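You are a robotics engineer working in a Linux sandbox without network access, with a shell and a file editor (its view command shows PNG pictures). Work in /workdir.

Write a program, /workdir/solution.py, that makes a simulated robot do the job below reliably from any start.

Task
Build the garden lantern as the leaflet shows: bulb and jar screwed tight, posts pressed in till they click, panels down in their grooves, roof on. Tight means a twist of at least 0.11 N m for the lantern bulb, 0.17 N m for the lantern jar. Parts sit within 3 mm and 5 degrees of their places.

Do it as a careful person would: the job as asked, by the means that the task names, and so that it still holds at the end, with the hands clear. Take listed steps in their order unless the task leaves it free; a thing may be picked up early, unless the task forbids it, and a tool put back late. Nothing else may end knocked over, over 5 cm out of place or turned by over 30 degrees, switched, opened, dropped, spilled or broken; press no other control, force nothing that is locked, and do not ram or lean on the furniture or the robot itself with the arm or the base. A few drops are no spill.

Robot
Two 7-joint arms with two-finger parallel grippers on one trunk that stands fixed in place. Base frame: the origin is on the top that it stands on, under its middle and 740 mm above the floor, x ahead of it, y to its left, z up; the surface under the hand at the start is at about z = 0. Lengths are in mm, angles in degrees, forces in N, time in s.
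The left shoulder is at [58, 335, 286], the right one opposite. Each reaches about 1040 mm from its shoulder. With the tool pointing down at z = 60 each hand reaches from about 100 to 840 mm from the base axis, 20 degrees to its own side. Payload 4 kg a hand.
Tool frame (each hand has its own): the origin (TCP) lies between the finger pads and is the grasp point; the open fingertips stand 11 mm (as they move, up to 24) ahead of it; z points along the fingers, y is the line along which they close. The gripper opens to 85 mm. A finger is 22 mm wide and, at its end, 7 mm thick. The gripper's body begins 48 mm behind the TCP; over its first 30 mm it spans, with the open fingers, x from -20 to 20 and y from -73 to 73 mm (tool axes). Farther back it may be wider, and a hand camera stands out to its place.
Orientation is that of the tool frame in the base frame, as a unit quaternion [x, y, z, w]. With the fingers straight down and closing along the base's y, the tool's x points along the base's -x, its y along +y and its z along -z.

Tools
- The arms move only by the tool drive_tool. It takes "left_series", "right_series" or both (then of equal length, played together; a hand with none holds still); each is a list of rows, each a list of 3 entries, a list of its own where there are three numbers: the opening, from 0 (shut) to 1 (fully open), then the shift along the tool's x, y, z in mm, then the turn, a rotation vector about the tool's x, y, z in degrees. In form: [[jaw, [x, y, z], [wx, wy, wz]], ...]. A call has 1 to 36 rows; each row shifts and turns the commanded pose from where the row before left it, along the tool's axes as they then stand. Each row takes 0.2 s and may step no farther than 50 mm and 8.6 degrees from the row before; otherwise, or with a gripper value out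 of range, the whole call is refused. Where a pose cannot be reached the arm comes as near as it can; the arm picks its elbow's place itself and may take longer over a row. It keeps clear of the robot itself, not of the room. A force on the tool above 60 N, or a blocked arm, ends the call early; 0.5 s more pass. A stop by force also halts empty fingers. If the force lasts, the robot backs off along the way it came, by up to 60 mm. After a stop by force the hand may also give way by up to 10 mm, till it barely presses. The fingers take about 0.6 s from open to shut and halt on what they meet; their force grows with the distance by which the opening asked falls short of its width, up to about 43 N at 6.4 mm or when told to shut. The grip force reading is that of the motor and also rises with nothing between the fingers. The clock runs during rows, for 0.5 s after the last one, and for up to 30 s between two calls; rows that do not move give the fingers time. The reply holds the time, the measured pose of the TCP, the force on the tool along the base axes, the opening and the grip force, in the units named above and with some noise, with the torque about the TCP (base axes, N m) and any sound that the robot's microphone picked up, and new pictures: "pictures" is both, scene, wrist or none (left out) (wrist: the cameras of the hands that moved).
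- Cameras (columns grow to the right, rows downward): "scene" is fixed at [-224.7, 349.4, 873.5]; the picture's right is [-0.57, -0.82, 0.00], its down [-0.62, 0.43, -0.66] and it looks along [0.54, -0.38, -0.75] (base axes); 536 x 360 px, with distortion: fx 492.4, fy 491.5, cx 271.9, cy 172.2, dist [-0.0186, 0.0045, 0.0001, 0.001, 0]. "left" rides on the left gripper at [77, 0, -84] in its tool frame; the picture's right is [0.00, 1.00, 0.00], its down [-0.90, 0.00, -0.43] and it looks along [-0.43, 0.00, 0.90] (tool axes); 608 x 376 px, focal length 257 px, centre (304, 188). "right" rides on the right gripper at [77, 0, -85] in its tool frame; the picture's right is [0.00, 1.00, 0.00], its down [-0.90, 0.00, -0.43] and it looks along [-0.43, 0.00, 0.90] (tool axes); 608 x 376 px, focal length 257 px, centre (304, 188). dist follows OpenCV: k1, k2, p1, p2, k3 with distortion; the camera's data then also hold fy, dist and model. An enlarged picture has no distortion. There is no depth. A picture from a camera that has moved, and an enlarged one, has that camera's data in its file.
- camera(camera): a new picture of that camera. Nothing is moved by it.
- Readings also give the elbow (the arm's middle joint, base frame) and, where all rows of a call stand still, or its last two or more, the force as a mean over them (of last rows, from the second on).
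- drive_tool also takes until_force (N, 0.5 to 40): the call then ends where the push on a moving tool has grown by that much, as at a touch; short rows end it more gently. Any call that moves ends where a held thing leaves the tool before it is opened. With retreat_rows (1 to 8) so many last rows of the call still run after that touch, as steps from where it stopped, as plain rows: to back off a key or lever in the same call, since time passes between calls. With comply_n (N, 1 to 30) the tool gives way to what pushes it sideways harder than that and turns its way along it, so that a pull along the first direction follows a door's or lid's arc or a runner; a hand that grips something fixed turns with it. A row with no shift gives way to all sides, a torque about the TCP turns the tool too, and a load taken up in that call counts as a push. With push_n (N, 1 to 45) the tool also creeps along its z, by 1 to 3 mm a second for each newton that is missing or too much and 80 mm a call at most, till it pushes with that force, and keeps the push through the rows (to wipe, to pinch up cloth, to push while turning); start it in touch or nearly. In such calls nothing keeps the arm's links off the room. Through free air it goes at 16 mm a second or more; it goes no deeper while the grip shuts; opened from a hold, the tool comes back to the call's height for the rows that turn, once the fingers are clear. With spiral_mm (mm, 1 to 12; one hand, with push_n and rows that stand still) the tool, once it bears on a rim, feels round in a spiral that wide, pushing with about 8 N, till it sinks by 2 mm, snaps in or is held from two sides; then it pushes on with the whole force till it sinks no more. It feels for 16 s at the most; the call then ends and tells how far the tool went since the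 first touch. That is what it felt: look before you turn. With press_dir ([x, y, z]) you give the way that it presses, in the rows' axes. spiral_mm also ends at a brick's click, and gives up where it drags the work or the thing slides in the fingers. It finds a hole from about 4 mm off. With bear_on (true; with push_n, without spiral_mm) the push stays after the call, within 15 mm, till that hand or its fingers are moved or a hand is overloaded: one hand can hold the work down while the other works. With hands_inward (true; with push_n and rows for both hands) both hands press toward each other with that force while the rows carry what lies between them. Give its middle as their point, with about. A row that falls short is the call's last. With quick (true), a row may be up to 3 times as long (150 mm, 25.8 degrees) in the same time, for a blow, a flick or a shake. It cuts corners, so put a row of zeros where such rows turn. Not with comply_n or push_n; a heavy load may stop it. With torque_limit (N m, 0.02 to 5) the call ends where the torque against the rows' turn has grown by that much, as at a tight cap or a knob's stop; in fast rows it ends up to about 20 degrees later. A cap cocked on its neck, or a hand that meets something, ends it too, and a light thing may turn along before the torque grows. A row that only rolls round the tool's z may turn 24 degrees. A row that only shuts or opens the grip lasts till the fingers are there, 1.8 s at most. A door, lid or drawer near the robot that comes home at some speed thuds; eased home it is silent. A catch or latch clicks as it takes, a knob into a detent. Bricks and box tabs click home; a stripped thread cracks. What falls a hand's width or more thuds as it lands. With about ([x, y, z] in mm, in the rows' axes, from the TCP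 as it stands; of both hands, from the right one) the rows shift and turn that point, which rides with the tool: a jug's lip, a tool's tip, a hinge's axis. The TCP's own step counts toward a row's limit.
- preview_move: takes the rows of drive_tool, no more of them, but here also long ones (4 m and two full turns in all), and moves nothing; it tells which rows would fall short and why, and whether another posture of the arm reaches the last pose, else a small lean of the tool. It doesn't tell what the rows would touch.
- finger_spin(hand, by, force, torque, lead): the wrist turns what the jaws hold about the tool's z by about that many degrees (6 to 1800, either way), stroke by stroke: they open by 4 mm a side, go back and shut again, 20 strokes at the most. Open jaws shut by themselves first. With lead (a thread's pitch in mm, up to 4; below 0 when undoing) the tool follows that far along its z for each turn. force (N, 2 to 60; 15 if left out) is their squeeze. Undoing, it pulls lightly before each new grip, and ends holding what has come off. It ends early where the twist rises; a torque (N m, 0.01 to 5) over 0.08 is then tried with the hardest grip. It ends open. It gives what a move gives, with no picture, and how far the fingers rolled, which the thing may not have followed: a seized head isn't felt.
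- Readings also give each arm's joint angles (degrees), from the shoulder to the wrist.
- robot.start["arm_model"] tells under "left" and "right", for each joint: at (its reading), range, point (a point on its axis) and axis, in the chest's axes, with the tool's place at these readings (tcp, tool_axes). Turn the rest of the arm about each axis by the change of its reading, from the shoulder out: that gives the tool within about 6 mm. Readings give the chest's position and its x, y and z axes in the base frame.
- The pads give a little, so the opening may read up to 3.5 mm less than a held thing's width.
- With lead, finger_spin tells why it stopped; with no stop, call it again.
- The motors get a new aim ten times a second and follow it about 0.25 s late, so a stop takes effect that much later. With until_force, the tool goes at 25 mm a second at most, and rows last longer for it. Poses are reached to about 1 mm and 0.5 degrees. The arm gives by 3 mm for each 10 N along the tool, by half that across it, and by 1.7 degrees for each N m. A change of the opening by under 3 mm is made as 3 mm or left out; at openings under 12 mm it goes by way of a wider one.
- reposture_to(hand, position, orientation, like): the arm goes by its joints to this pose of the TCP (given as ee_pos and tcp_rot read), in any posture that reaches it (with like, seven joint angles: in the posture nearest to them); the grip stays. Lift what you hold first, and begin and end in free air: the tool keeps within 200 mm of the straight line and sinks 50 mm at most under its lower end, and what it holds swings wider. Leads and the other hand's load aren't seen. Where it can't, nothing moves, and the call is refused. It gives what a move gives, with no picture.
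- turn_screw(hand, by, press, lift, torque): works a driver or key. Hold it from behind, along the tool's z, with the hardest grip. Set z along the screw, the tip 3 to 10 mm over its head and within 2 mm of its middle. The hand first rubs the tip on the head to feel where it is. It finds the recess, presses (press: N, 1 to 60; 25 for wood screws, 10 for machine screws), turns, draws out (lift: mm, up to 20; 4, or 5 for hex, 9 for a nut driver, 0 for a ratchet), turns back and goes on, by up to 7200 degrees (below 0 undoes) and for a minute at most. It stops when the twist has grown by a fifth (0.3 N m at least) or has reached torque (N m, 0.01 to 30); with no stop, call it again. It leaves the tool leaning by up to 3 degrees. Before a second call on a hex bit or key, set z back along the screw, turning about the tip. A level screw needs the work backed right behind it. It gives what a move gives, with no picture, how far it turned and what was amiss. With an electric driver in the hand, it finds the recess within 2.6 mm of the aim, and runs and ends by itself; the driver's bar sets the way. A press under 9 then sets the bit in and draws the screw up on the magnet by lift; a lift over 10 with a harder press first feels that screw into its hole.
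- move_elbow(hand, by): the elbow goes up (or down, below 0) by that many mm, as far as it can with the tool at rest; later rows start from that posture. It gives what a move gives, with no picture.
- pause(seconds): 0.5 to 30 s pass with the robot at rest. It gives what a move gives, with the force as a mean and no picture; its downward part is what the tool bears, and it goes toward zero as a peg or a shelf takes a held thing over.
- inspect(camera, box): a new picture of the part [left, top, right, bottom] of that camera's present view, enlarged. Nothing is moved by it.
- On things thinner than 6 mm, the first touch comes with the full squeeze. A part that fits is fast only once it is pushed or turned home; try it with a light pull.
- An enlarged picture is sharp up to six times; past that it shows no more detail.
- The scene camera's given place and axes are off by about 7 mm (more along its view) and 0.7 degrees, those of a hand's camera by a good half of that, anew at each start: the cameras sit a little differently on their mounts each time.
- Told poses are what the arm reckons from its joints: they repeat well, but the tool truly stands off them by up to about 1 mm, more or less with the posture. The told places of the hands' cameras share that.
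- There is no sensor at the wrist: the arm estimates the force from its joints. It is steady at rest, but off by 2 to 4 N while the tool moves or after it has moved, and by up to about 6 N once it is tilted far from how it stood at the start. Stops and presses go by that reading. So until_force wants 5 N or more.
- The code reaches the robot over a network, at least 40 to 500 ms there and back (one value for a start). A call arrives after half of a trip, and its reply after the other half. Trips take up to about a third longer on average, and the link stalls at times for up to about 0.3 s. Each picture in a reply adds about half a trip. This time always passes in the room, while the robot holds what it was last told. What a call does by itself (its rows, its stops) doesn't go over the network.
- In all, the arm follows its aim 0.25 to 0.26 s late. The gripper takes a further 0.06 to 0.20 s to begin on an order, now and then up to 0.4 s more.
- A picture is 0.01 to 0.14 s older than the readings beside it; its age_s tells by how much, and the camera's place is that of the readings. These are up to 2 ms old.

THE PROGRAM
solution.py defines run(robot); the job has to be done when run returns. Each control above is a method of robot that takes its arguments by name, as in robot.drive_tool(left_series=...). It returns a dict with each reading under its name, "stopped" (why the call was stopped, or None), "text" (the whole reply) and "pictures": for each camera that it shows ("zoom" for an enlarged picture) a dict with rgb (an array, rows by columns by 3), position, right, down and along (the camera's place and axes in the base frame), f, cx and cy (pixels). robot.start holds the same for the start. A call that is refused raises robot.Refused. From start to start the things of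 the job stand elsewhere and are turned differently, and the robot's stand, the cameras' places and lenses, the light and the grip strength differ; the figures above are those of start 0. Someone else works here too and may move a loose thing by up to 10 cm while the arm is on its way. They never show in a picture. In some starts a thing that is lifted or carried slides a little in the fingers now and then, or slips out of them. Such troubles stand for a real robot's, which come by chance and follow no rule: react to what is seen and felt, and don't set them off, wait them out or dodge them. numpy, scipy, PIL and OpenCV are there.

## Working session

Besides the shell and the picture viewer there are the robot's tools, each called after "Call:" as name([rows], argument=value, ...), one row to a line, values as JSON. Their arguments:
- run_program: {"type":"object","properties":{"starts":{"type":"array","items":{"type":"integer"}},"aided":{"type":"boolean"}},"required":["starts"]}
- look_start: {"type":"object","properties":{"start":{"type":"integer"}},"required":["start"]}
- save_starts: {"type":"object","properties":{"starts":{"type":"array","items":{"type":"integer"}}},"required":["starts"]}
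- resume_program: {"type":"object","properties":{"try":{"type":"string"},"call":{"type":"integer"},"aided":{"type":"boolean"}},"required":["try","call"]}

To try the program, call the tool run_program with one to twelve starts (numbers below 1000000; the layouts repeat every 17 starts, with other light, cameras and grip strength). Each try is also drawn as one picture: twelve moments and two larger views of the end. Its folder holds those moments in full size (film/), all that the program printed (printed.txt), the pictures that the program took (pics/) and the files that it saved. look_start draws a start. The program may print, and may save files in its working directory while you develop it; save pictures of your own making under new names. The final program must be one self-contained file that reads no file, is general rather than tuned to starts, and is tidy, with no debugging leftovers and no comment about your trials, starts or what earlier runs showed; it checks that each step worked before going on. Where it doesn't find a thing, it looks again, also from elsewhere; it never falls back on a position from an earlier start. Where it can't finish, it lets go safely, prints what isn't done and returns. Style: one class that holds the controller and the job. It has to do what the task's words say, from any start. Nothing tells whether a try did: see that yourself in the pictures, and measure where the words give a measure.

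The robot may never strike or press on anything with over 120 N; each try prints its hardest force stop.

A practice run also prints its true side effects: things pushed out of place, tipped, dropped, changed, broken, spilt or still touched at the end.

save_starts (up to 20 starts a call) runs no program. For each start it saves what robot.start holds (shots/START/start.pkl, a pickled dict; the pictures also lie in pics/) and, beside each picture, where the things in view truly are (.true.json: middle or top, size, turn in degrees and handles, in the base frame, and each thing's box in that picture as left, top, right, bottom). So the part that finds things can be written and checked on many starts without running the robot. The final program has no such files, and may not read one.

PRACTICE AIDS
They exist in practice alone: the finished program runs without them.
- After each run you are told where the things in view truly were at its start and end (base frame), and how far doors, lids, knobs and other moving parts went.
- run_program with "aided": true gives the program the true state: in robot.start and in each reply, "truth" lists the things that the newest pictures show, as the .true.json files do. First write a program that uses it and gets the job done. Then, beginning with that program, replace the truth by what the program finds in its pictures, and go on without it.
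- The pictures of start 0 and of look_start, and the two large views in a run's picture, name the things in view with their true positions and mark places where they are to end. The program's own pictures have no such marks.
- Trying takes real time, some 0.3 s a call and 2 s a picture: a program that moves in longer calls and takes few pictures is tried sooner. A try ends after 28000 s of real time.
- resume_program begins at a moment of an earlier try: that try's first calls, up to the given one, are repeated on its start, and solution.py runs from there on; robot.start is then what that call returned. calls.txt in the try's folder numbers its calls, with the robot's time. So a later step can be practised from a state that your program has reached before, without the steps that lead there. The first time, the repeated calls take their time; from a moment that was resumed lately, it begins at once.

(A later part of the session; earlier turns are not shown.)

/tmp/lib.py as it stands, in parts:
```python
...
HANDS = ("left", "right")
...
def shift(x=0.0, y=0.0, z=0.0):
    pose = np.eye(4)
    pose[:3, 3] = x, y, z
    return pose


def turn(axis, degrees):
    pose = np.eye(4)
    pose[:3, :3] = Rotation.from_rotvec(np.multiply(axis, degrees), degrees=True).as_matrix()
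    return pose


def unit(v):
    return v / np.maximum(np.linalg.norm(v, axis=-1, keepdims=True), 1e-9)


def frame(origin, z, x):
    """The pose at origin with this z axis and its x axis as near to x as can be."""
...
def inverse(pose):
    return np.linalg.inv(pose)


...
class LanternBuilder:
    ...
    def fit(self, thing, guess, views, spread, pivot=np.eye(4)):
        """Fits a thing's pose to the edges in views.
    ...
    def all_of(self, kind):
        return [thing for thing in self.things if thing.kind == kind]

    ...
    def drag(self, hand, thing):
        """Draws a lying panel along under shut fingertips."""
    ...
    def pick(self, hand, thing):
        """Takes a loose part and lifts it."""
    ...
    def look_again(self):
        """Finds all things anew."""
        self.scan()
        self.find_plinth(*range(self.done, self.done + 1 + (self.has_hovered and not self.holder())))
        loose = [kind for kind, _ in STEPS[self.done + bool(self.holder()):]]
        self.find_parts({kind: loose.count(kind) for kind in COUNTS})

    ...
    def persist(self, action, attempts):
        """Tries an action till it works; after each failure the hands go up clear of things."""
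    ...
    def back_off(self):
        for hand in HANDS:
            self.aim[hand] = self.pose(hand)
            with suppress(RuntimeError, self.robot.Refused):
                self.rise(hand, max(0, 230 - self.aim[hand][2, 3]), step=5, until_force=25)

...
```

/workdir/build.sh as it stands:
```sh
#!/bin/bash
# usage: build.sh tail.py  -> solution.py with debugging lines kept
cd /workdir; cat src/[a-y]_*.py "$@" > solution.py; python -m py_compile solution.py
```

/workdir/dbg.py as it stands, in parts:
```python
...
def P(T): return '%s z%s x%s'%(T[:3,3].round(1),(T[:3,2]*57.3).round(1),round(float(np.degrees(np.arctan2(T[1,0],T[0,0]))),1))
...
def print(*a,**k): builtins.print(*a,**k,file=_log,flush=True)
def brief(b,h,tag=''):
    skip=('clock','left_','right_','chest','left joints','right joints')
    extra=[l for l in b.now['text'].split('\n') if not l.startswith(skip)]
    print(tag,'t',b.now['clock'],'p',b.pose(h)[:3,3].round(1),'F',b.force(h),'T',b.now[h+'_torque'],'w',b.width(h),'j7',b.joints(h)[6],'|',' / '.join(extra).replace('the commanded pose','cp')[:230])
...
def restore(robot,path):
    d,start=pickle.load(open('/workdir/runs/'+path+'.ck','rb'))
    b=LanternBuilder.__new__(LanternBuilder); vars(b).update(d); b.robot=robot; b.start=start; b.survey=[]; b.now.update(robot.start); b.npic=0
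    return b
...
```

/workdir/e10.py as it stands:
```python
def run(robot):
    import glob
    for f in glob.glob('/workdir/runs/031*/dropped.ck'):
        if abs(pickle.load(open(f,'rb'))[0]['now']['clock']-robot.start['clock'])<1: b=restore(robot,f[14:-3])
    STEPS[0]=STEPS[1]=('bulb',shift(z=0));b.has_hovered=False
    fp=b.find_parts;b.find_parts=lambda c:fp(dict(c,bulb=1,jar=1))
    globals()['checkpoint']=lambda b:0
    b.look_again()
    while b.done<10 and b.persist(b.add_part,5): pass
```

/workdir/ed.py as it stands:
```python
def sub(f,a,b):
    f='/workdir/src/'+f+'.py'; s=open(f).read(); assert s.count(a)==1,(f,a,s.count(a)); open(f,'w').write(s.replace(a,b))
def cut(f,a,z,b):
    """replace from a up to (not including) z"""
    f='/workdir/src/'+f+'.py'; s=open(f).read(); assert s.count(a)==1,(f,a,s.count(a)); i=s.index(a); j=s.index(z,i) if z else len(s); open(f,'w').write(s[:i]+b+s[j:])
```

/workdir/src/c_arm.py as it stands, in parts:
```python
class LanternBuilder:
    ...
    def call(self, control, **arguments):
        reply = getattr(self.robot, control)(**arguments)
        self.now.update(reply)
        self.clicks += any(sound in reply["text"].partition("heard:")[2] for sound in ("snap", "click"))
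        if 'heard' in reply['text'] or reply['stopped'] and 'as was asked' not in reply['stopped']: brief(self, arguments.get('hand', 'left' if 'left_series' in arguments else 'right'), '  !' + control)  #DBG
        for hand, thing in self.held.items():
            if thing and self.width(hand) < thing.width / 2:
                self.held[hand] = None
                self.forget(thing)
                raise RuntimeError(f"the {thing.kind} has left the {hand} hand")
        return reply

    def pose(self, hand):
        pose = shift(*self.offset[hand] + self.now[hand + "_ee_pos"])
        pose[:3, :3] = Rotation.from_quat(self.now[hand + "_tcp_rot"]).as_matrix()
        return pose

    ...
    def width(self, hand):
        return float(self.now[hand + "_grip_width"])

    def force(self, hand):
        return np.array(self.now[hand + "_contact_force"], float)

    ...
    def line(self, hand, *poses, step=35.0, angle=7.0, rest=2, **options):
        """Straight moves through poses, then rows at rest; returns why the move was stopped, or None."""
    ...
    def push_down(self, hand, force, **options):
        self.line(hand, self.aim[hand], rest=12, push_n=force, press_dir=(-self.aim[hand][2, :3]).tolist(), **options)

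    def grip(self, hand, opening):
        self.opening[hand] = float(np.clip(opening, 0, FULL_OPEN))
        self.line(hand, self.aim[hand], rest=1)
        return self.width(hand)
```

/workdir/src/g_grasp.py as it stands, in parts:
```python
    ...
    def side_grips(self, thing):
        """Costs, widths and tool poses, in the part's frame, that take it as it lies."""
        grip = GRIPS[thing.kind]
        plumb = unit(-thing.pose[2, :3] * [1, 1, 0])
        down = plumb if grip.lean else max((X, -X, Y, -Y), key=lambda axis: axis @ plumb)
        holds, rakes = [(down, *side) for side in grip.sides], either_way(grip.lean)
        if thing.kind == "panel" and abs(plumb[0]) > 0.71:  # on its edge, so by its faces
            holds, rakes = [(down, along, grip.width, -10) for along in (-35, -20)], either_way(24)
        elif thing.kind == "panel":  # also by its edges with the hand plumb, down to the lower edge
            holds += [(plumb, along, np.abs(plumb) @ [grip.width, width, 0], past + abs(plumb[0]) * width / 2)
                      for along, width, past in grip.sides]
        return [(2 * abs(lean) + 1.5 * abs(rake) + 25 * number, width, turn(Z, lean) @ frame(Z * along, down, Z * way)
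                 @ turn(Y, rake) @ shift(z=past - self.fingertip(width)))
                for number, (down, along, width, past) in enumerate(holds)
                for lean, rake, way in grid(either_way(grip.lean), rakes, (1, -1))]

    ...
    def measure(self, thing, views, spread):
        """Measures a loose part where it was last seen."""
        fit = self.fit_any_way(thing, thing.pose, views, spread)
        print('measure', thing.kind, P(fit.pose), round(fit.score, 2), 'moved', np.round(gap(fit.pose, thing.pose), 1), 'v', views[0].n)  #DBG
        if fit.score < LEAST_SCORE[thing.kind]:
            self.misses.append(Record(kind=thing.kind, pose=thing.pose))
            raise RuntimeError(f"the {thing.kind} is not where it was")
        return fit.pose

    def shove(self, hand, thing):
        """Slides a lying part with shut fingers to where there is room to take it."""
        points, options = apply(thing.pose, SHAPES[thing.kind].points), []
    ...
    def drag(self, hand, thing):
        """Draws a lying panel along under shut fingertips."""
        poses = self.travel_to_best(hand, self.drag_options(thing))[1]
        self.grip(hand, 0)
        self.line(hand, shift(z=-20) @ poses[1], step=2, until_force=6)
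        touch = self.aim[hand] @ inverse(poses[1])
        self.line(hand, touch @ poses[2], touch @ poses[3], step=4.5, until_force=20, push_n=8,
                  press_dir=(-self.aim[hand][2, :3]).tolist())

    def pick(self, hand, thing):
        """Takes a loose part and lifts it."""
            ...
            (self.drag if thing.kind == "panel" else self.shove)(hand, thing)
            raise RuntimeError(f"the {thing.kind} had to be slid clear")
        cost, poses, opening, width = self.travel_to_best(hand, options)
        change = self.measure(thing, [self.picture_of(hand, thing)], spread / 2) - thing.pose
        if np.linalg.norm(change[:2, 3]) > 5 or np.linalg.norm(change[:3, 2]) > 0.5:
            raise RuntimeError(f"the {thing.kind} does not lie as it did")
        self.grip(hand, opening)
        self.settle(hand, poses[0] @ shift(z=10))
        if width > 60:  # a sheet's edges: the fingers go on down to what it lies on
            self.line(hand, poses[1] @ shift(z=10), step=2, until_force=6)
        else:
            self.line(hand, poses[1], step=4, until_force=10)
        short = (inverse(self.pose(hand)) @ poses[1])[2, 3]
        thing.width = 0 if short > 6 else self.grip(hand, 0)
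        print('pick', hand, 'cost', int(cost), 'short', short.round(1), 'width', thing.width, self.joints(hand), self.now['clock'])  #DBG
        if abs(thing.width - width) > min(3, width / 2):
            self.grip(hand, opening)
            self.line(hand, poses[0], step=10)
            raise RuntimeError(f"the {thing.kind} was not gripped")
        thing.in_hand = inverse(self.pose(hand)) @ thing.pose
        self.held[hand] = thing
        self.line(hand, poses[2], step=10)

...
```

View /workdir/v/a.png

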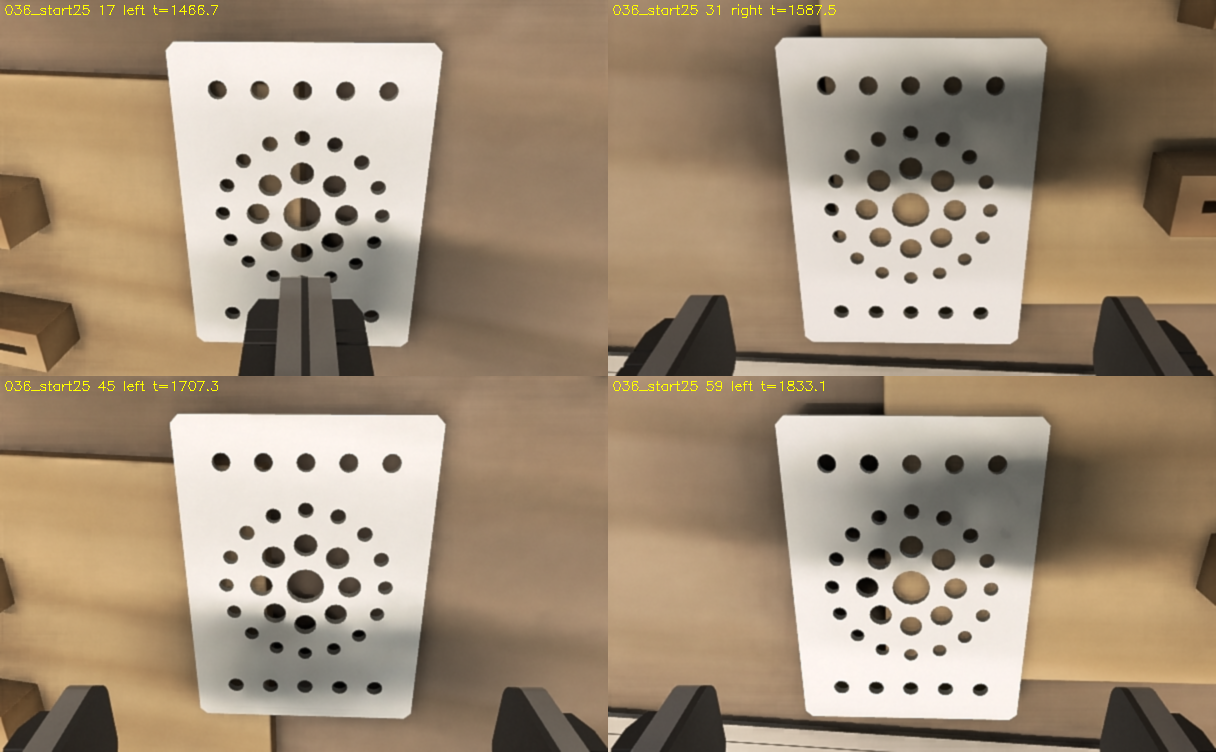

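```bash
cd /workdir && grep "pressed it" runs/035_start25/log.txt | head -12; python - <<'E'
from ed import *
sub('g_grasp','''            raise RuntimeError(f"the {thing.kind} is not where it was")
        return fit.pose
''','''            raise RuntimeError(f"the {thing.kind} is not where it was")
        if thing.kind == "panel" and abs(fit.pose[2, 1]) > 0.998:  # all but level, so it lies flat
            return frame(fit.pose[:3, 3], fit.pose[:3, 2] * [1, 1, 0], fit.pose[:3, 0] * [1, 1, 0])
        return fit.pose
''')
sub('g_grasp','''            self.line(hand, poses[1] @ shift(z=10), step=2, until_force=6)
''','''            self.line(hand, poses[1] @ shift(z=10), step=2, until_force=6)
            brief(self, hand, 'touch'); print(P(self.pose(hand)))  #DBG
            self.push_down(hand, 8)
            brief(self, hand, 'pushed'); print(P(self.pose(hand)))  #DBG
''')
E
cat > e11.py <<'E'
def run(robot):
    b=restore(robot,'035_start25/step9');b.level={h:0 for h in HANDS}
    b.look_again()
    while b.done<10 and b.persist(b.add_part,3): pass
E
./build.sh dbg.py e11.py
```

```text
pressed it 0.1 [-1.9 -2.4  7.7] clicks 0 78.4
pressed it -0.3 [-2.4  2.1  8.1] clicks 0 128.0
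pressed it -0.8 [-0.2 -0.7  5.7] clicks 0 327.1
pressed it 0.5 [-0.9  1.6  6.6] clicks 0 737.1
pressed it -0.4 [ -2.3 -10.1  44.4] clicks 1 809.2
pressed it -0.5 [ -1.2 -10.2  44.8] clicks 1 878.3
pressed it -0.5 [-2.  -8.7 45. ] clicks 1 941.8
pressed it -0.4 [-2.8 -6.8 45.1] clicks 1 1003.5
pressed it -0.1 [-3.9  2.1 10.7] clicks 0 1090.6
pressed it -0.3 [-3.4  3.3 11.1] clicks 0 1273.0
pressed it -0.2 [-2.4  0.6  9.7] clicks 0 1352.6
```

Call:
resume_program(try="035_start25", call=627)

```text
start 25: the program ran to its end; ended at 1680 s after 145 calls; force stops 0; side effects: none; picture: runs/037_start25/film.png
truly, at the start (base frame, mm): lantern plinth middle [283.0, 5.0, 40.0], turned 118.0 degrees; pierced panel middle [248.0, 292.0, 65.0], turned -87.0 degrees; pierced panel middle [308.0, 296.0, 65.0], turned -87.0 degrees; pierced panel middle [368.0, 299.0, 65.0], turned -87.0 degrees; pierced panel middle [428.0, 302.0, 65.0], turned -87.0 degrees; lantern roof middle [365.0, -203.0, 45.0], turned -109.0 degrees; lantern bulb middle [490.0, 122.0, 15.0], turned -51.0 degrees; lantern jar middle [375.0, 170.0, 35.0], turned -19.0 degrees; grooved post middle [219.0, -143.0, 77.0], turned -90.0 degrees; grooved post middle [219.0, -197.0, 77.0], turned -90.0 degrees; grooved post middle [219.0, -251.0, 77.0], turned -90.0 degrees; grooved post middle [220.0, -305.0, 77.0], turned -90.0 degrees; panel board middle [341.0, 253.0, 16.0], turned -87.0 degrees; lantern leaflet middle [616.0, 63.0, 133.0], turned -89.0 degrees; post board middle [314.0, -224.0, 14.0], turned -90.0 degrees
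truly, at the end (base frame, mm): lantern plinth middle [283.0, 5.0, 40.0], turned 118.0 degrees; pierced panel middle [262.0, 45.0, 102.0], turned -152.0 degrees; pierced panel middle [428.0, 32.0, 2.0], turned -88.0 degrees; pierced panel middle [305.0, -34.0, 102.0], turned -152.0 degrees; pierced panel middle [243.0, -16.0, 102.0], turned 118.0 degrees; lantern roof middle [365.0, -203.0, 45.0], turned -109.0 degrees; lantern jar middle [283.0, 5.0, 97.0], turned 168.0 degrees; grooved post middle [344.0, -13.0, 95.0], turned -152.0 degrees; grooved post middle [265.0, -56.0, 95.0], turned 28.0 degrees; grooved post middle [222.0, 23.0, 95.0], turned -62.0 degrees; grooved post middle [301.0, 66.0, 95.0], turned -62.0 degrees; lantern leaflet middle [616.0, 63.0, 133.0], turned -89.0 degrees; panel board middle [341.0, 253.0, 16.0], turned -87.0 degrees; post board middle [314.0, -224.0, 14.0], turned -90.0 degrees
```

```bash
cd /workdir && grep -v "^   [lrbs]\|plinth" runs/037_start25/log.txt | cut -c1-230
```

```text
   panel [444.1 146.7  10.5] z[57.3  2.2 -0.4] x92.1 (0.83, 0.92)
measure panel [443.9 146.9  10.8] z[57.2  2.3 -1. ] x92.0 0.92 moved [0.4 1.6] v 12
measure panel [444.  147.2  10.2] z[57.3  2.1 -0.2] x92.0 0.99 moved [0.7 1. ] v 14
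touch t 1443.1 p [444.3 144.6  20.5] F [-0.4  2.2  2. ] T [-0.18, 0.01, 0.21] w 85.5 j7 102.8 | stopped in row 32 (left hand): the force on the tool changed by as much as was asked; cp now lies on the row's line, as far along as t
[444.3 144.6  20.5] z[ -1.4  11.7 -56.1] x-178.2
pushed t 1446.3 p [444.6 142.   18. ] F [-0.9 -2.5  7.6] T [-0.4, -0.13, 0.16] w 86.4 j7 102.4 | 
[444.6 142.   18. ] z[ -1.1  11.1 -56.2] x-178.4
pick left cost 50 short -4.4 width 73.9 [  4.6  52.7 -43.5 102.5  51.7  56.3 103.5] 1448.1
At 1454 s: the panel was not gripped.
At  ['add_part', 'fetch', 'pick']
   panel [445.8 139.2   9.2] z[57.3  1.4 -0.5] x91.3 (0.85, 0.92)
measure panel [445.5 139.7   9.2] z[57.3  1.3 -0.2] x91.3 0.98 moved [0.6 0.9] v 26
measure panel [445.6 139.7   8.9] z[57.3  1.4 -0.3] x91.3 0.99 moved [0.3 0.2] v 28
touch t 1554.8 p [446.1 137.5  19.2] F [-0.2  1.1 -0.9] T [-0.13, -0.08, 0.13] w 85.3 j7 100.3 | stopped in row 31 (left hand): the force on the tool changed by as much as was asked; cp now lies on the row's line, as far along as 
[446.1 137.5  19.2] z[ -0.3   9.9 -56.4] x-179.1
pushed t 1558.1 p [446.2 133.9  15.6] F [-3.2 -2.6  8.3] T [-0.64, 0.01, 0.08] w 86.7 j7 99.9 | 
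[446.2 133.9  15.6] z[ -0.2   9.  -56.6] x-178.8
pick left cost 58 short -5.2 width 73.7 [  2.7  53.8 -46.9 103.5  55.5  55.8 100.5] 1559.9
At 1565 s: the panel was not gripped.
At  ['add_part', 'fetch', 'pick']
   panel [446.8 104.5   1.9] z[57.3  1.4 -0.1] x91.4 (0.84, 0.89)
measure panel [447.  104.6   2.5] z[57.3  1.4 -0.7] x91.4 0.88 moved [0.6 2.3] v 40
At 1669 s: the panel had to be slid clear.
At  ['add_part', 'fetch', 'pick']
```

```bash
cd /workdir && python - <<'E'
from ed import *
sub('g_grasp','''        thing.width = 0 if short > 6 else self.grip(hand, 0)
''','''        thing.width = 0 if short > 6 else self.grip(hand, width - 3 if by_edges else 0)
        print('squeeze', self.now[hand + '_finger_force'])  #DBG
''')
sub('g_grasp','''        if width > 60:  # a sheet's edges: the fingers go on down to what it lies on
''','''        by_edges = width > 60  # the fingers go on down to what a sheet lies on; a hard squeeze would splay them
        if by_edges:
''')
sub('g_grasp','''        if abs(thing.width - width) > min(3, width / 2):
''','''        if abs(thing.width - width) > min(3.5, width / 2) or self.is_slack(hand):
''')
sub('c_arm','''            if thing and self.width(hand) < thing.width / 2:
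''','''            if thing and (self.width(hand) < thing.width / 2 or self.is_slack(hand)):
''')
sub('c_arm','''    def force(self, hand):
''','''    def is_slack(self, hand):
        return self.now[hand + "_finger_force"] < 4

    def force(self, hand):
''')
E
./build.sh dbg.py e11.py
```

```text
(no output)
```

Call:
resume_program(try="035_start25", call=627)

```text
start 25: the program ran to its end; ended at 1674 s after 156 calls; force stops 0; side effects: none; picture: runs/038_start25/film.png
truly, at the start (base frame, mm): lantern plinth middle [283.0, 5.0, 40.0], turned 118.0 degrees; pierced panel middle [248.0, 292.0, 65.0], turned -87.0 degrees; pierced panel middle [308.0, 296.0, 65.0], turned -87.0 degrees; pierced panel middle [368.0, 299.0, 65.0], turned -87.0 degrees; pierced panel middle [428.0, 302.0, 65.0], turned -87.0 degrees; lantern roof middle [365.0, -203.0, 45.0], turned -109.0 degrees; lantern bulb middle [490.0, 122.0, 15.0], turned -51.0 degrees; lantern jar middle [375.0, 170.0, 35.0], turned -19.0 degrees; grooved post middle [219.0, -143.0, 77.0], turned -90.0 degrees; grooved post middle [219.0, -197.0, 77.0], turned -90.0 degrees; grooved post middle [219.0, -251.0, 77.0], turned -90.0 degrees; grooved post middle [220.0, -305.0, 77.0], turned -90.0 degrees; panel board middle [341.0, 253.0, 16.0], turned -87.0 degrees; lantern leaflet middle [616.0, 63.0, 133.0], turned -89.0 degrees; post board middle [314.0, -224.0, 14.0], turned -90.0 degrees
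truly, at the end (base frame, mm): lantern plinth middle [283.0, 5.0, 40.0], turned 118.0 degrees; pierced panel middle [262.0, 45.0, 102.0], turned -152.0 degrees; pierced panel middle [443.0, 138.0, 9.0], turned -87.0 degrees; pierced panel middle [305.0, -34.0, 102.0], turned -152.0 degrees; pierced panel middle [243.0, -16.0, 102.0], turned 118.0 degrees; lantern roof middle [365.0, -203.0, 45.0], turned -109.0 degrees; lantern jar middle [283.0, 5.0, 97.0], turned 168.0 degrees; grooved post middle [344.0, -13.0, 95.0], turned -152.0 degrees; grooved post middle [265.0, -56.0, 95.0], turned 28.0 degrees; grooved post middle [222.0, 23.0, 95.0], turned -62.0 degrees; grooved post middle [301.0, 66.0, 95.0], turned -62.0 degrees; lantern leaflet middle [616.0, 63.0, 133.0], turned -89.0 degrees; panel board middle [341.0, 252.0, 16.0], turned -87.0 degrees; post board middle [314.0, -224.0, 14.0], turned -90.0 degrees
```

```bash
cd /workdir && grep -v "^   [lrbs]\|plinth" runs/038_start25/log.txt | cut -c1-200
```

```text
   panel [444.2 146.6  10.5] z[57.3  2.2 -0.4] x92.1 (0.83, 0.91)
measure panel [444.  147.2  10.7] z[57.3  2.2 -0.8] x92.0 0.96 moved [0.7 1.4] v 12
measure panel [443.9 147.3  10.1] z[57.3  2.1 -0.3] x92.1 0.99 moved [0.7 0.7] v 14
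touch t 1440.8 p [443.5 144.9  20.7] F [0.2 1.9 2.1] T [-0.19, 0.15, 0.34] w 85.5 j7 102.1 | stopped in row 32 (left hand): the force on the tool changed by as much as was asked; cp now lies on the ro
[443.5 144.9  20.7] z[ -1.2  11.5 -56.1] x-178.0
pushed t 1444.0 p [444.1 141.5  17.2] F [-2.8 -2.4  7.6] T [-0.45, -0.08, 0.16] w 86.7 j7 102.0 | 
[444.1 141.5  17.2] z[ -1.   10.7 -56.3] x-178.2
squeeze 16.3
pick left cost 51 short -5.1 width 80.9 [  5.6  52.8 -42.6 102.7  52.2  55.7 102.2] 1446.1
  !drive_tool t 1447.4 p [443.9 146.1  45.1] F [-0.3  1.1 -0.3] T [-0.13, 0.06, 0.36] w 78.3 j7 104.0 | stopped in row 4 (left hand): the held thing left the tool; cp is now the measured one
At 1447 s: the panel has left the left hand.
At  ['add_part', 'fetch', 'pick', 'line', 'call']
   panel [443.7 145.9  10.4] z[57.3  2.  -0.4] x91.9 (0.84, 0.92)
measure panel [443.3 146.3  10.4] z[57.3  1.9 -0.1] x91.9 0.97 moved [0.5 1.1] v 26
measure panel [443.4 146.4  10.1] z[57.3  1.9 -0.4] x91.9 0.99 moved [0.3 0.3] v 28
touch t 1560.0 p [443.6 143.7  20.6] F [-0.8  2.1  0.4] T [-0.3, -0.07, 0.25] w 85.3 j7 98.1 | stopped in row 31 (left hand): the force on the tool changed by as much as was asked; cp now lies on the 
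[443.6 143.7  20.6] z[ -0.4  12.  -56. ] x-178.2
pushed t 1563.3 p [443.7 140.   17.8] F [-2.4 -3.3  7.8] T [-0.53, 0.01, 0.19] w 86.7 j7 98.0 | 
[443.7 140.   17.8] z[ -0.1  11.2 -56.2] x-178.5
squeeze 15.8
pick left cost 62 short -4.0 width 81.2 [  3.6  54.9 -47.6 103.1  56.7  58.8  98.3] 1564.9
  !drive_tool t 1566.0 p [443.1 143.7  25.3] F [0.6 0.6 2.2] T [-0.21, 0.1, 0.27] w 78.9 j7 98.9 | stopped in row 2 (left hand): the held thing left the tool; cp is now the measured one
At 1566 s: the panel has left the left hand.
At  ['add_part', 'fetch', 'pick', 'line', 'call']
   panel [442.6 143.    9.9] z[57.3  2.2 -0.3] x92.1 (0.84, 0.92)
measure panel [442.8 143.   10.2] z[57.3  2.2 -0.9] x92.0 0.87 moved [0.3 1.2] v 40
measure panel [442.5 143.1   9.7] z[57.3  2.1 -0.1] x92.1 0.99 moved [0.6 0.8] v 42
touch t 1657.5 p [443.  142.3  19.9] F [0.9 0.5 1. ] T [-0.04, 0.27, 0.07] w 85.3 j7 102.2 | stopped in row 31 (right hand): the force on the tool changed by as much as was asked; cp now lies on the r
[443.  142.3  19.9] z[ -1.5  11.1 -56.2] x-177.6
pushed t 1660.8 p [443.2 140.1  18.3] F [ 0.4 -2.6  7.9] T [-0.38, 0.22, 0.01] w 86.1 j7 101.8 | 
[443.2 140.1  18.3] z[ -1.2  10.7 -56.3] x-177.8
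squeeze 12.8
pick right cost 55 short -3.9 width 80.9 [ 21.8  65.1 -51.5  78.4  50.2  51.3 101.7] 1662.6
  !drive_tool t 1663.7 p [443.3 140.4  41.1] F [1.5 0.9 0.9] T [-0.18, 0.3, 0.04] w 80.0 j7 102.7 | stopped in row 3 (right hand): the held thing left the tool; cp is now the measured one
At 1664 s: the panel has left the right hand.
At  ['add_part', 'fetch', 'pick', 'line', 'call']
```

```bash
cd /workdir && python - <<'E'
from ed import *
sub('g_grasp','''            brief(self, hand, 'touch'); print(P(self.pose(hand)))  #DBG
            self.push_down(hand, 8)
            brief(self, hand, 'pushed'); print(P(self.pose(hand)))  #DBG
''','''            if PUSH: self.push_down(hand, PUSH)
            print('down', P(self.pose(hand)), self.force(hand), self.now[hand + '_torque'], self.width(hand))  #DBG
''')
sub('g_grasp','width - 3 if by_edges','width - SQ if by_edges')
sub('g_grasp','> min(3.5, width / 2) or','> min(WT, width / 2) or')
E
cat > e12.py <<'E'
PUSH,SQ,WT=8,3,15
def run(robot):
    global PUSH,SQ
    b=restore(robot,'035_start25/step9');b.level={h:0 for h in HANDS}
    b.look_again(); t=b.all_of('panel')[0]; b.drag('left',t); b.back_off(); b.look_again()
    for PUSH,SQ in ((0,81),(8,81),(8,3),(8,5),(0,3),(15,81),(4,5)):
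        print('=== push',PUSH,'sq',SQ)
        t=b.all_of('panel')[0]
        try:
            b.pick('left',t); top=b.aim['left']; print('up',b.width('left'),b.now['left_finger_force'])
            for k in range(2):
                b.line('left',top@shift(z=-80)@turn(X,25)@turn(Y,-30),top); b.call('pause',seconds=15); print('swung',b.width('left'),b.now['left_finger_force'])
            b.line('left',shift(z=-130)@top); b.line('left',shift(z=-145)@top,step=2,until_force=6)
            b.held['left']=None; b.grip('left',85); b.back_off()
        except RuntimeError as e:
            print('FAIL',e); b.back_off(); b.look_again()
E
./build.sh dbg.py e12.py
```

```text
(no output)
```

Call:
resume_program(try="035_start25", call=627)

```text
start 25: the program ran to its end; ended at 2233 s after 390 calls; force stops 0; side effects: none; picture: runs/039_start25/film.png
truly, at the start (base frame, mm): lantern plinth middle [283.0, 5.0, 40.0], turned 118.0 degrees; pierced panel middle [248.0, 292.0, 65.0], turned -87.0 degrees; pierced panel middle [308.0, 296.0, 65.0], turned -87.0 degrees; pierced panel middle [368.0, 299.0, 65.0], turned -87.0 degrees; pierced panel middle [428.0, 302.0, 65.0], turned -87.0 degrees; lantern roof middle [365.0, -203.0, 45.0], turned -109.0 degrees; lantern bulb middle [490.0, 122.0, 15.0], turned -51.0 degrees; lantern jar middle [375.0, 170.0, 35.0], turned -19.0 degrees; grooved post middle [219.0, -143.0, 77.0], turned -90.0 degrees; grooved post middle [219.0, -197.0, 77.0], turned -90.0 degrees; grooved post middle [219.0, -251.0, 77.0], turned -90.0 degrees; grooved post middle [220.0, -305.0, 77.0], turned -90.0 degrees; panel board middle [341.0, 253.0, 16.0], turned -87.0 degrees; lantern leaflet middle [616.0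, 63.0, 133.0], turned -89.0 degrees; post board middle [314.0, -224.0, 14.0], turned -90.0 degrees
truly, at the end (base frame, mm): lantern plinth middle [283.0, 5.0, 40.0], turned 118.0 degrees; pierced panel middle [262.0, 45.0, 102.0], turned -152.0 degrees; pierced panel middle [435.0, 121.0, 7.0], turned -88.0 degrees; pierced panel middle [305.0, -34.0, 102.0], turned -152.0 degrees; pierced panel middle [243.0, -16.0, 102.0], turned 118.0 degrees; lantern roof middle [365.0, -203.0, 45.0], turned -109.0 degrees; lantern jar middle [283.0, 5.0, 97.0], turned 168.0 degrees; grooved post middle [344.0, -13.0, 95.0], turned -152.0 degrees; grooved post middle [265.0, -56.0, 95.0], turned 28.0 degrees; grooved post middle [222.0, 23.0, 95.0], turned -62.0 degrees; grooved post middle [301.0, 66.0, 95.0], turned -62.0 degrees; panel board middle [341.0, 252.0, 16.0], turned -87.0 degrees; post board middle [314.0, -224.0, 14.0], turned -90.0 degrees
```

```bash
cd /workdir && grep -v "^   [lrbs]\|plinth\|^measure" runs/039_start25/log.txt | cut -c1-170
```

```text
   panel [444.1 146.7  10.6] z[57.3  2.2 -0.5] x92.1 (0.83, 0.92)
   panel [246.  284.7  64.1] z[ 0.1 -0.1 57.3] x92.5 (1, 0.59)
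=== push 0 sq 81
FAIL the panel is not where it was
   panel [437.8 116.2   7.4] z[57.3  2.3 -0.2] x92.3 (0.87, 0.88)
=== push 8 sq 81
down [438.  113.1  14.8] z[ -0.1   6.6 -56.9] x-178.1 [-1.4 -0.6  7.8] [-0.35, 0.19, 0.16] 86.4
squeeze 32.4
pick left cost 54 short -4.3 width 80.9 [  4.8  54.  -45.9 103.8  54.3  52.7  98.5] 1607.0
up 80.9 32.3
swung 80.9 32.0
swung 80.9 32.0
=== push 8 sq 3
down [437.3 113.8  17.2] z[ -0.3   8.7 -56.6] x-177.4 [-0.8 -1.8  7. ] [-0.27, 0.14, 0.16] 86.1
  !drive_tool t 1710.1 p [437.  111.2  20.4] F [ 0.4 -1.  -1.7] T [0.27, 0.1, 0.16] w 79.5 j7 98.4 | stopped in row 2 (left hand): the held thing left the tool; cp is now
squeeze 0.3
pick left cost 75 short -2.5 width 79.5 [  7.2  53.7 -44.6 102.3  52.8  54.8  98.4] 1710.1
FAIL the panel was not gripped
   panel [437.1 116.9   7.3] z[57.2  2.8 -0.2] x92.8 (0.87, 0.92)
=== push 8 sq 5
down [436.4 112.2  16.5] z[ -0.1   8.8 -56.6] x2.7 [-1.  -2.   7.9] [-0.44, 0.1, 0.16] 86.4
squeeze 8.9
pick left cost 69 short -3.4 width 75.7 [ 14.1  49.1 -32.9 102.7  43.5  48.3 -74.7] 1818.4
  !drive_tool t 1819.5 p [436.  115.4  31.6] F [-1.   0.2  0.1] T [0.06, -0.11, 0.15] w 76.3 j7 -73.5 | stopped in row 3 (left hand): the held thing left the tool; cp is 
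FAIL the panel has left the left hand
   panel [436.6 122.2   7.7] z[57.2  2.9 -0.1] x92.8 (0.87, 0.92)
=== push 0 sq 3
down [437.8 120.   19. ] z[ -0.2   9.7 -56.5] x2.9 [-0.2  1.6  1.9] [-0.11, -0.01, 0.11] 85.3
squeeze 3.1
pick left cost 88 short -0.9 width 79.2 [ 23.1  45.4 -17.3 103.1  29.4  42.5 -62.2] 1936.1
FAIL the panel was not gripped
   panel [436.2 121.1   7.6] z[57.2  2.5 -0.2] x92.5 (0.87, 0.9)
=== push 15 sq 81
down [436.2 116.   14.6] z[ -0.1   7.  -56.9] x-177.7 [-1.9 -2.4 13.9] [-0.31, 0.1, 0.25] 86.7
squeeze 32.3
pick left cost 58 short -4.5 width 81.2 [  4.8  53.3 -45.1 104.6  54.1  51.7  99. ] 2070.5
up 81.2 32.0
swung 81.2 31.7
swung 81.2 32.0
=== push 4 sq 5
down [436.7 120.9  16. ] z[ -0.3   7.5 -56.8] x-177.7 [-2.   1.   3.8] [-0.49, -0.13, 0.12] 86.1
squeeze 16.6
pick left cost 68 short -3.0 width 78.0 [  7.   51.2 -41.2 104.5  50.7  50.4 101. ] 2176.7
  !drive_tool t 2177.8 p [436.2 123.5  25.7] F [-1.1  0.4 -1. ] T [-0.07, -0.22, 0.05] w 76.0 j7 101.2 | stopped in row 2 (left hand): the held thing left the tool; cp is
FAIL the panel has left the left hand
   panel [435.5 120.3   7.5] z[57.3  1.8 -0.2] x91.7 (0.87, 0.92)
```

```bash
cd /workdir && python - <<'E'
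from ed import *
cut('g_grasp','        by_edges = width > 60',"        print('pick', hand",'''        if width > 60:  # a sheet's edges: the fingertips press on what it lies on
            self.line(hand, poses[1] @ shift(z=10), step=2, until_force=6)
            self.push_down(hand, 10)
            print('down', P(self.pose(hand)), self.force(hand), self.now[hand + '_torque'], self.width(hand))  #DBG
        else:
            self.line(hand, poses[1], step=4, until_force=10)
        short = (inverse(self.pose(hand)) @ poses[1])[2, 3]
        thing.width = 0 if short > 6 else self.grip(hand, 0)
''')
sub('g_grasp','> min(WT, width / 2) or self.is_slack(hand):','> min(3, width / 2):')
sub('c_arm','(self.width(hand) < thing.width / 2 or self.is_slack(hand))','self.width(hand) < thing.width / 2')
cut('c_arm','    def is_slack','    def force(','')
cut('g_grasp','''        if thing.kind == "panel" and abs(fit.pose[2, 1])''','        return fit.pose\n','')
cut('g_grasp','''        elif thing.kind == "panel":  # also''','        return [(2 * abs(lean)','''        elif thing.kind == "panel":  # by its edges, down to the lower one, with the hand as plumb as can be
            holds = [(way, along, np.abs(way) @ [grip.width, width, 0], past + abs(way[0]) * width / 2)
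                     for along, width, past in grip.sides for way in unit(np.linspace(plumb, down, 4))]
''')
sub('g_grasp','''                  press_dir=(-self.aim[hand][2, :3]).tolist())
''','''                  press_dir=(-self.aim[hand][2, :3]).tolist())
        print('drag', [p[:3, 3].round() for p in poses], 'touch', touch[:3, 3].round()); brief(self, hand)  #DBG
''')
E
cat > e11.py <<'E'
def run(robot):
    b=restore(robot,'035_start25/step9');b.level={h:0 for h in HANDS}
    b.look_again()
    while b.done<10 and b.persist(b.add_part,5): pass
E
sed -i 's/b.has_hovered=False$/b.has_hovered=False;b.level={h:0 for h in HANDS}/' e10.py
./build.sh dbg.py e11.py
```

```text
(no output)
```

Call:
resume_program(try="035_start25", call=627)

```text
start 25: the program ran to its end; ended at 1861 s after 244 calls; force stops 0; side effects: none; picture: runs/040_start25/film.png
truly, at the start (base frame, mm): lantern plinth middle [283.0, 5.0, 40.0], turned 118.0 degrees; pierced panel middle [248.0, 292.0, 65.0], turned -87.0 degrees; pierced panel middle [308.0, 296.0, 65.0], turned -87.0 degrees; pierced panel middle [368.0, 299.0, 65.0], turned -87.0 degrees; pierced panel middle [428.0, 302.0, 65.0], turned -87.0 degrees; lantern roof middle [365.0, -203.0, 45.0], turned -109.0 degrees; lantern bulb middle [490.0, 122.0, 15.0], turned -51.0 degrees; lantern jar middle [375.0, 170.0, 35.0], turned -19.0 degrees; grooved post middle [219.0, -143.0, 77.0], turned -90.0 degrees; grooved post middle [219.0, -197.0, 77.0], turned -90.0 degrees; grooved post middle [219.0, -251.0, 77.0], turned -90.0 degrees; grooved post middle [220.0, -305.0, 77.0], turned -90.0 degrees; panel board middle [341.0, 253.0, 16.0], turned -87.0 degrees; lantern leaflet middle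 [616.0, 63.0, 133.0], turned -89.0 degrees; post board middle [314.0, -224.0, 14.0], turned -90.0 degrees
truly, at the end (base frame, mm): lantern plinth middle [283.0, 5.0, 40.0], turned 118.0 degrees; pierced panel middle [261.0, 44.0, 102.0], turned -152.0 degrees; pierced panel middle [322.0, 26.0, 102.0], turned -62.0 degrees; pierced panel middle [304.0, -35.0, 102.0], turned -152.0 degrees; pierced panel middle [243.0, -16.0, 102.0], turned 118.0 degrees; lantern roof middle [365.0, -203.0, 45.0], turned -109.0 degrees; lantern jar middle [283.0, 5.0, 97.0], turned 168.0 degrees; grooved post middle [344.0, -13.0, 95.0], turned -152.0 degrees; grooved post middle [265.0, -56.0, 95.0], turned 28.0 degrees; grooved post middle [222.0, 23.0, 95.0], turned -62.0 degrees; grooved post middle [301.0, 66.0, 95.0], turned -62.0 degrees; lantern leaflet middle [616.0, 63.0, 133.0], turned -89.0 degrees; panel board middle [341.0, 252.0, 16.0], turned -87.0 degrees; post board middle [314.0, -224.0, 14.0], turned -90.0 degrees
```

```bash
cd /workdir && grep -v "^   [lrbs]\|plinth\|^measure" runs/040_start25/log.txt | cut -c1-190; ./build.sh dbg.py e10.py
```

```text
   panel [444.1 146.7  10.8] z[57.3  2.2 -0.3] x92.1 (0.83, 0.91)
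down [444.6 142.   15. ] z[ -0.8   6.6 -56.9] x-178.1 [-1.6 -1.5  9.5] [-0.53, -0.25, 0.19] 86.4
pick left cost 85 short -5.1 width 76.3 [ -8.1  65.2 -66.4 105.1  69.3  68.8  91.6] 1455.2
At 1460 s: the panel was not gripped.
At  ['add_part', 'fetch', 'pick']
   panel [446.4 119.7   7.8] z[57.3  1.1 -0.5] x91.0 (0.87, 0.9)
down [446.5 117.2  15.1] z[ -0.2   5.9 -57. ] x-179.1 [-2.7  0.  10. ] [-0.12, -0.09, 0.11] 86.1
pick left cost 116 short -2.8 width 81.2 [  1.1  57.2 -51.8 102.8  59.   57.1  97.7] 1576.9
  !drive_tool t 1579.3 p [446.3 119.5  80.5] F [-0.6  0.9  0.1] T [-0.12, -0.12, 0.25] w 0.0 j7 102.3 | stopped in row 8 (left hand): the held thing left the tool; cp is now the measured one
At 1579 s: the panel has left the left hand.
At  ['add_part', 'fetch', 'pick', 'line', 'call']
   panel [244.7 290.4  63.6] z[ 1.2 -0.1 57.3] x92.4 (1, 0.56)
At 1662 s: the panel is not where it was.
At  ['add_part', 'fetch', 'pick', 'measure']
   panel [446.4 138.   10.2] z[57.3  2.  -0.5] x91.9 (0.84, 0.87)
down [446.8 134.9  15.3] z[ -0.2   6.2 -57. ] x-178.0 [-1.4 -1.   9.2] [-0.1, 0.0, 0.23] 86.1
pick left cost 108 short -3.2 width 80.9 [  0.9  54.5 -47.8 104.7  56.7  53.4  99.8] 1766.2
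held panel change [-0.   0.4  1.1] [ 0.1  0.3 -0.2] [0.93, 0] v 56
taken 2.9 [3.9 3.  1.4] [-0.5  0.  -0.7] 1800.3
held panel change [ 0.5  0.1 -0.6] [ 0.  -0.1 -0.4] [0.9, 0] v 59
lowered [-0.3  0.4  0.4] 1841.2
seat panel [ 0.  -0.1  0.1] z[-0.  -0.1 57.3] x0.2 0.92
pressed it -0.8 [ 1.9 -0.3 10.3] clicks 0 1857.5
DONE panel 1859.6
```

Call:
resume_program(try="031_start1", call=363)

```text
start 1: the program ran to its end; ended at 1657 s after 334 calls; force stops 0; side effects: none; picture: runs/041_start1/film.png
truly, at the start (base frame, mm): lantern plinth middle [388.0, -64.0, 40.0], turned 99.0 degrees; pierced panel middle [248.0, 255.0, 65.0], turned -87.0 degrees; pierced panel middle [308.0, 258.0, 65.0], turned -87.0 degrees; pierced panel middle [368.0, 261.0, 65.0], turned -87.0 degrees; pierced panel middle [428.0, 265.0, 65.0], turned -87.0 degrees; lantern roof middle [368.0, -330.0, 45.0], turned 7.0 degrees; lantern bulb middle [298.0, 105.0, 25.0], turned -38.0 degrees; lantern jar middle [319.0, 45.0, 26.0], turned 39.0 degrees; grooved post middle [242.0, -218.0, 77.0], turned -96.0 degrees; grooved post middle [236.0, -272.0, 77.0], turned -96.0 degrees; grooved post middle [230.0, -325.0, 77.0], turned -96.0 degrees; grooved post middle [224.0, -379.0, 77.0], turned -96.0 degrees; lantern leaflet middle [613.0, -74.0, 133.0], turned -89.0 degrees; post board middle [328.0, -309.0, 14.0], turned -96.0 degrees; panel board middle [340.0, 215.0, 16.0], turned -87.0 degrees
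truly, at the end (base frame, mm): lantern plinth middle [388.0, -64.0, 40.0], turned 100.0 degrees; pierced panel middle [381.0, -20.0, 102.0], turned -171.0 degrees; pierced panel middle [432.0, -57.0, 102.0], turned 99.0 degrees; pierced panel middle [344.0, -72.0, 102.0], turned -80.0 degrees; pierced panel middle [395.0, -108.0, 102.0], turned 9.0 degrees; lantern roof middle [369.0, -273.0, 45.0], turned 38.0 degrees; lantern bulb middle [298.0, 106.0, 25.0], turned -39.0 degrees; lantern jar middle [320.0, 46.0, 25.0], turned 39.0 degrees; grooved post middle [440.0, -101.0, 95.0], turned -79.0 degrees; grooved post middle [351.0, -116.0, 95.0], turned -80.0 degrees; grooved post middle [336.0, -27.0, 95.0], turned -80.0 degrees; grooved post middle [425.0, -12.0, 95.0], turned 100.0 degrees; lantern leaflet middle [631.0, -73.0, 133.0], turned -90.0 degrees; panel board middle [340.0, 215.0, 16.0], turned -87.0 degrees; post board middle [327.0, -309.0, 14.0], turned -96.0 degrees
```

Call:
resume_program(try="031_start5", call=361)

```text
start 5: the program ran to its end; ended at 1582 s after 308 calls; force stops 0; side effects: none; picture: runs/042_start5/film.png
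truly, at the start (base frame, mm): lantern plinth middle [370.0, -70.0, 40.0], turned -74.0 degrees; pierced panel middle [252.0, 301.0, 65.0], turned -96.0 degrees; pierced panel middle [311.0, 295.0, 65.0], turned -96.0 degrees; pierced panel middle [371.0, 289.0, 65.0], turned -96.0 degrees; pierced panel middle [431.0, 283.0, 65.0], turned -96.0 degrees; lantern roof middle [380.0, -373.0, 45.0], turned 173.0 degrees; lantern bulb middle [444.0, 155.0, 25.0], turned 143.0 degrees; lantern jar middle [305.0, 160.0, 35.0], turned 106.0 degrees; grooved post middle [224.0, -242.0, 77.0], turned -95.0 degrees; grooved post middle [219.0, -296.0, 77.0], turned -95.0 degrees; grooved post middle [214.0, -350.0, 77.0], turned -95.0 degrees; grooved post middle [209.0, -404.0, 77.0], turned -95.0 degrees; panel board middle [337.0, 247.0, 16.0], turned -96.0 degrees; lantern leaflet middle [616.0, -36.0, 133.0], turned -91.0 degrees; post board middle [311.0, -332.0, 14.0], turned -95.0 degrees
truly, at the end (base frame, mm): lantern plinth middle [370.0, -70.0, 40.0], turned -74.0 degrees; pierced panel middle [358.0, -27.0, 102.0], turned 16.0 degrees; pierced panel middle [505.0, 120.0, 21.0], turned -1.0 degrees; pierced panel middle [327.0, -83.0, 102.0], turned -74.0 degrees; pierced panel middle [447.0, -162.0, 2.0], turned -77.0 degrees; lantern roof middle [397.0, -264.0, 45.0], turned -126.0 degrees; lantern bulb middle [446.0, 159.0, 25.0], turned 143.0 degrees; lantern jar middle [304.0, 160.0, 35.0], turned 106.0 degrees; grooved post middle [426.0, -101.0, 95.0], turned -74.0 degrees; grooved post middle [339.0, -126.0, 95.0], turned -74.0 degrees; grooved post middle [314.0, -40.0, 95.0], turned -74.0 degrees; grooved post middle [401.0, -15.0, 95.0], turned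 106.0 degrees; lantern leaflet middle [616.0, -36.0, 133.0], turned -91.0 degrees; post board middle [311.0, -332.0, 14.0], turned -95.0 degrees; panel board middle [337.0, 247.0, 16.0], turned -96.0 degrees
```

```bash
cd /workdir && for r in runs/041* runs/042*; do echo $r; grep -v "^   [lrbsj]\|plinth\|^measure" $r/log.txt | cut -c1-190; done
```

```text
runs/041_start1
   panel [ 98.  115.6   1.6] z[ 46.3 -33.8   1. ] x53.9 (0.88, 0.94)
   panel [315.8 283.3  33. ] z[  0.2 -57.3   0.8] x-0.0 (0.71, 0.89)
   panel [485.7  -8.4  16.1] z[  9.2 -56.6   0.3] x9.4 (0.58, 0.89)
down [ 97.2 116.   11.5] z[  1.2  -0.9 -57.3] x143.6 [-0.4 -0.9  9.1] [-0.17, -0.25, -0.19] 85.5
pick right cost 28 short -3.6 width 80.9 [ 61.5  50.9 -38.1 104.4  46.7  42.7  17.7] 944.7
held panel change [1.1 0.2 0.1] [ 0.1  1.5 -0. ] [0.94, 0] v 15
taken 2.7 [-0.7  0.4  0.4] [-1.5  1.8  0.4] 972.2
held panel change [-1.8 -0.1 -6.4] [-0.   1.7 -0.1] [0.91, 0] v 18
lowered [ 0.4 -0.9  0.6] 1023.0
seat panel [ 0.  -0.2  0.9] z[-0.2  0.1 57.3] x-0.0 0.92
pressed it -0.5 [-3.2  4.3  9.9] clicks 0 1041.6
DONE panel 1043.9
drag [array([336., 284., 114.]), array([322., 283.,  66.]), array([313., 333.,  66.]), array([313., 354.,  66.])] touch [  4.  -1. -10.]
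 t 1082.8 p [316.1 354.4  46.2] F [-0.2  0.   4.8] T [-0.09, -0.11, -0.01] w 0.0 j7 47.0 | 
At 1083 s: the panel had to be slid clear.
At  ['add_part', 'fetch', 'pick']
   panel [305.2 353.3  19.4] z[  4.5 -54.6  16.8] x4.7 (0.76, 0.93)
   panel [485.6  -8.6  15.5] z[  9.1 -56.6   0. ] x9.1 (0.57, 0.88)
drag [array([500.,  24., 110.]), array([500.,  24.,  60.]), array([485.,  69.,  60.]), array([482.,  69.,  60.])] touch [  0.  -0. -20.]
 t 1245.4 p [484.8  69.3  27.1] F [ 3.2 -1.6  7.8] T [0.11, 0.1, -0.11] w 0.0 j7 31.6 | 
At 1245 s: the panel had to be slid clear.
At  ['add_part', 'fetch', 'pick']
   panel [483.3  20.5   1. ] z[ 13.  -55.8  -0.5] x13.1 (0.8, 0.89)
   panel [305.3 353.4  19. ] z[  4.4 -54.7  16.6] x4.6 (0.76, 0.9)
down [476.7  40.3  11.1] z[  0.   -0.  -57.3] x-77.2 [-2.  -2.2 10.6] [-0.1, 0.13, -0.08] 85.5
pick right cost 137 short -3.5 width 81.3 [  22.4   58.9  -36.5   80.9   39.4   53.2 -146.7] 1424.1
held panel change [-0.8  0.2 -1.3] [ 0.1 -0.5  0.1] [0.94, 0] v 54
taken 2.7 [-1.7 -2.2  3.7] [ 0.5  2.6 -1.5] 1461.1
held panel change [-0.8 -0.   0.1] [ 0.  -0.2 -0. ] [0.86, 0] v 57
lowered [0.7 0.3 1.1] 1507.0
seat panel [ 0.  -0.3  1.3] z[-0.3  0.2 57.3] x0.4 0.84
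pressed it -0.6 [-2.   0.   9.7] clicks 0 1525.5
DONE panel 1527.8
down [305.5 353.7  13.3] z[  1.4 -17.2 -54.6] x94.7 [-1.3  0.1  9.9] [0.19, -0.24, 0.15] 85.5
pick left cost 0 short -17.1 width 80.9 [-44.8  39.5 -25.  140.2  -4.1   8.9 -66.4] 1561.5
held panel change [ 4.2 -0.  -2.2] [-0.   0.5 -0.1] [0.9, 0] v 67
taken 2.7 [0.1 2.1 1.9] [-0.7  0.7 -1.9] 1591.1
held panel change [-0.3  0.3  0.1] [-0.1 -0.1 -0.2] [0.86, 0] v 70
lowered [-0.1 -0.5  6. ] 1636.7
seat panel [-0.   0.3  0. ] z[ 0.  -0.  57.3] x-0.1 0.98
pressed it -0.2 [-0.6 -1.6  9.7] clicks 0 1654.7
DONE panel 1657.0
runs/042_start5
   panel [124.   80.4  41.5] z[-57.1  -4.8   0.1] x-32.0 (0.78, 0.86)
   panel [ 385.3 -187.2    7.2] z[51.4 25.  -3.7] x116.2 (0.63, 0.91)
   panel [480.1 120.8   7.8] z[ -2.4 -57.2  -1.2] x-3.0 (0.52, 0.52)
pick left cost 36 short -0.4 width 2.9 [  -2.5   70.1  -83.3  125.5 -126.1  -60.7   64.5] 888.3
held panel change [-1.7 -0.1  0.8] [ 0.   0.  -0.2] [0.89, 0] v 15
taken 2.9 [ 6.7  1.3 -3.4] [ 0.6 -4.2  1.4] 926.5
held panel change [-0.9  0.3 -1.5] [-0.1 -1.1 -0.2] [0.89, 0] v 18
lowered [-0.2 -0.2  4.7] 974.1
seat panel [-0.   0.4  0.4] z[-0.1  0.1 57.3] x-0.1 0.98
pressed it -0.6 [ 0.1 -0.3 10. ] clicks 0 992.9
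DONE panel 995.2
drag [array([ 421., -193.,   92.]), array([ 421., -193.,   42.]), array([ 426., -196.,   42.]), array([ 484., -194.,   42.])] touch [  0.  -1. -10.]
 t 1031.1 p [ 484.1 -193.7   29.4] F [-1.7  1.3  8.5] T [-0.14, 0.46, 0.22] w 0.0 j7 -27.2 | 
At 1031 s: the panel had to be slid clear.
At  ['add_part', 'fetch', 'pick']
   panel [ 450.1 -181.2    6.2] z[56.  11.8 -3. ] x102.1 (0.71, 0.91)
   panel [480.1 120.1   7.5] z[ -0.7 -57.3  -0.2] x-0.8 (0.52, 0.56)
At 1165 s: the panel is not where it was.
At  ['add_part', 'fetch', 'pick', 'measure']
   panel [ 449.9 -181.2    6.3] z[56.  11.8 -2.7] x102.0 (0.71, 0.92)
   panel [ 430.7 -173.6   51.8] z[-55.5 -14.   -2.5] x109.8 (0.41, 0.45)
At 1281 s: the left hand finds no way to where it should go.
At  ['add_part', 'fetch', 'pick', 'drag', 'travel_to_best']
   panel [ 450.1 -181.3    6. ] z[56.  11.8 -2.8] x102.0 (0.72, 0.87)
   panel [ 448.7 -174.    36.8] z[-56.1 -11.5   1.1] x56.9 (0.35, 0.45)
At 1426 s: the panel is not where it was.
At  ['add_part', 'fetch', 'pick', 'measure']
   panel [ 450.1 -181.3    5.9] z[56.  11.9 -2.8] x102.1 (0.71, 0.92)
   panel [ 390.4 -123.    63.9] z[ 0.4  0.5 57.3] x12.9 (0.43, 0.62)
drag [array([ 479., -174.,   89.]), array([ 479., -174.,   39.]), array([ 483., -174.,   39.]), array([ 474., -152.,   39.])] touch [ 1.  1. -9.]
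 t 1570.5 p [ 476.5 -154.8   26.9] F [ 2.  -3.6  7.7] T [-0.13, 0.15, 0.06] w 0.0 j7 -37.3 | 
At 1570 s: the panel had to be slid clear.
At  ['add_part', 'fetch', 'pick']
```

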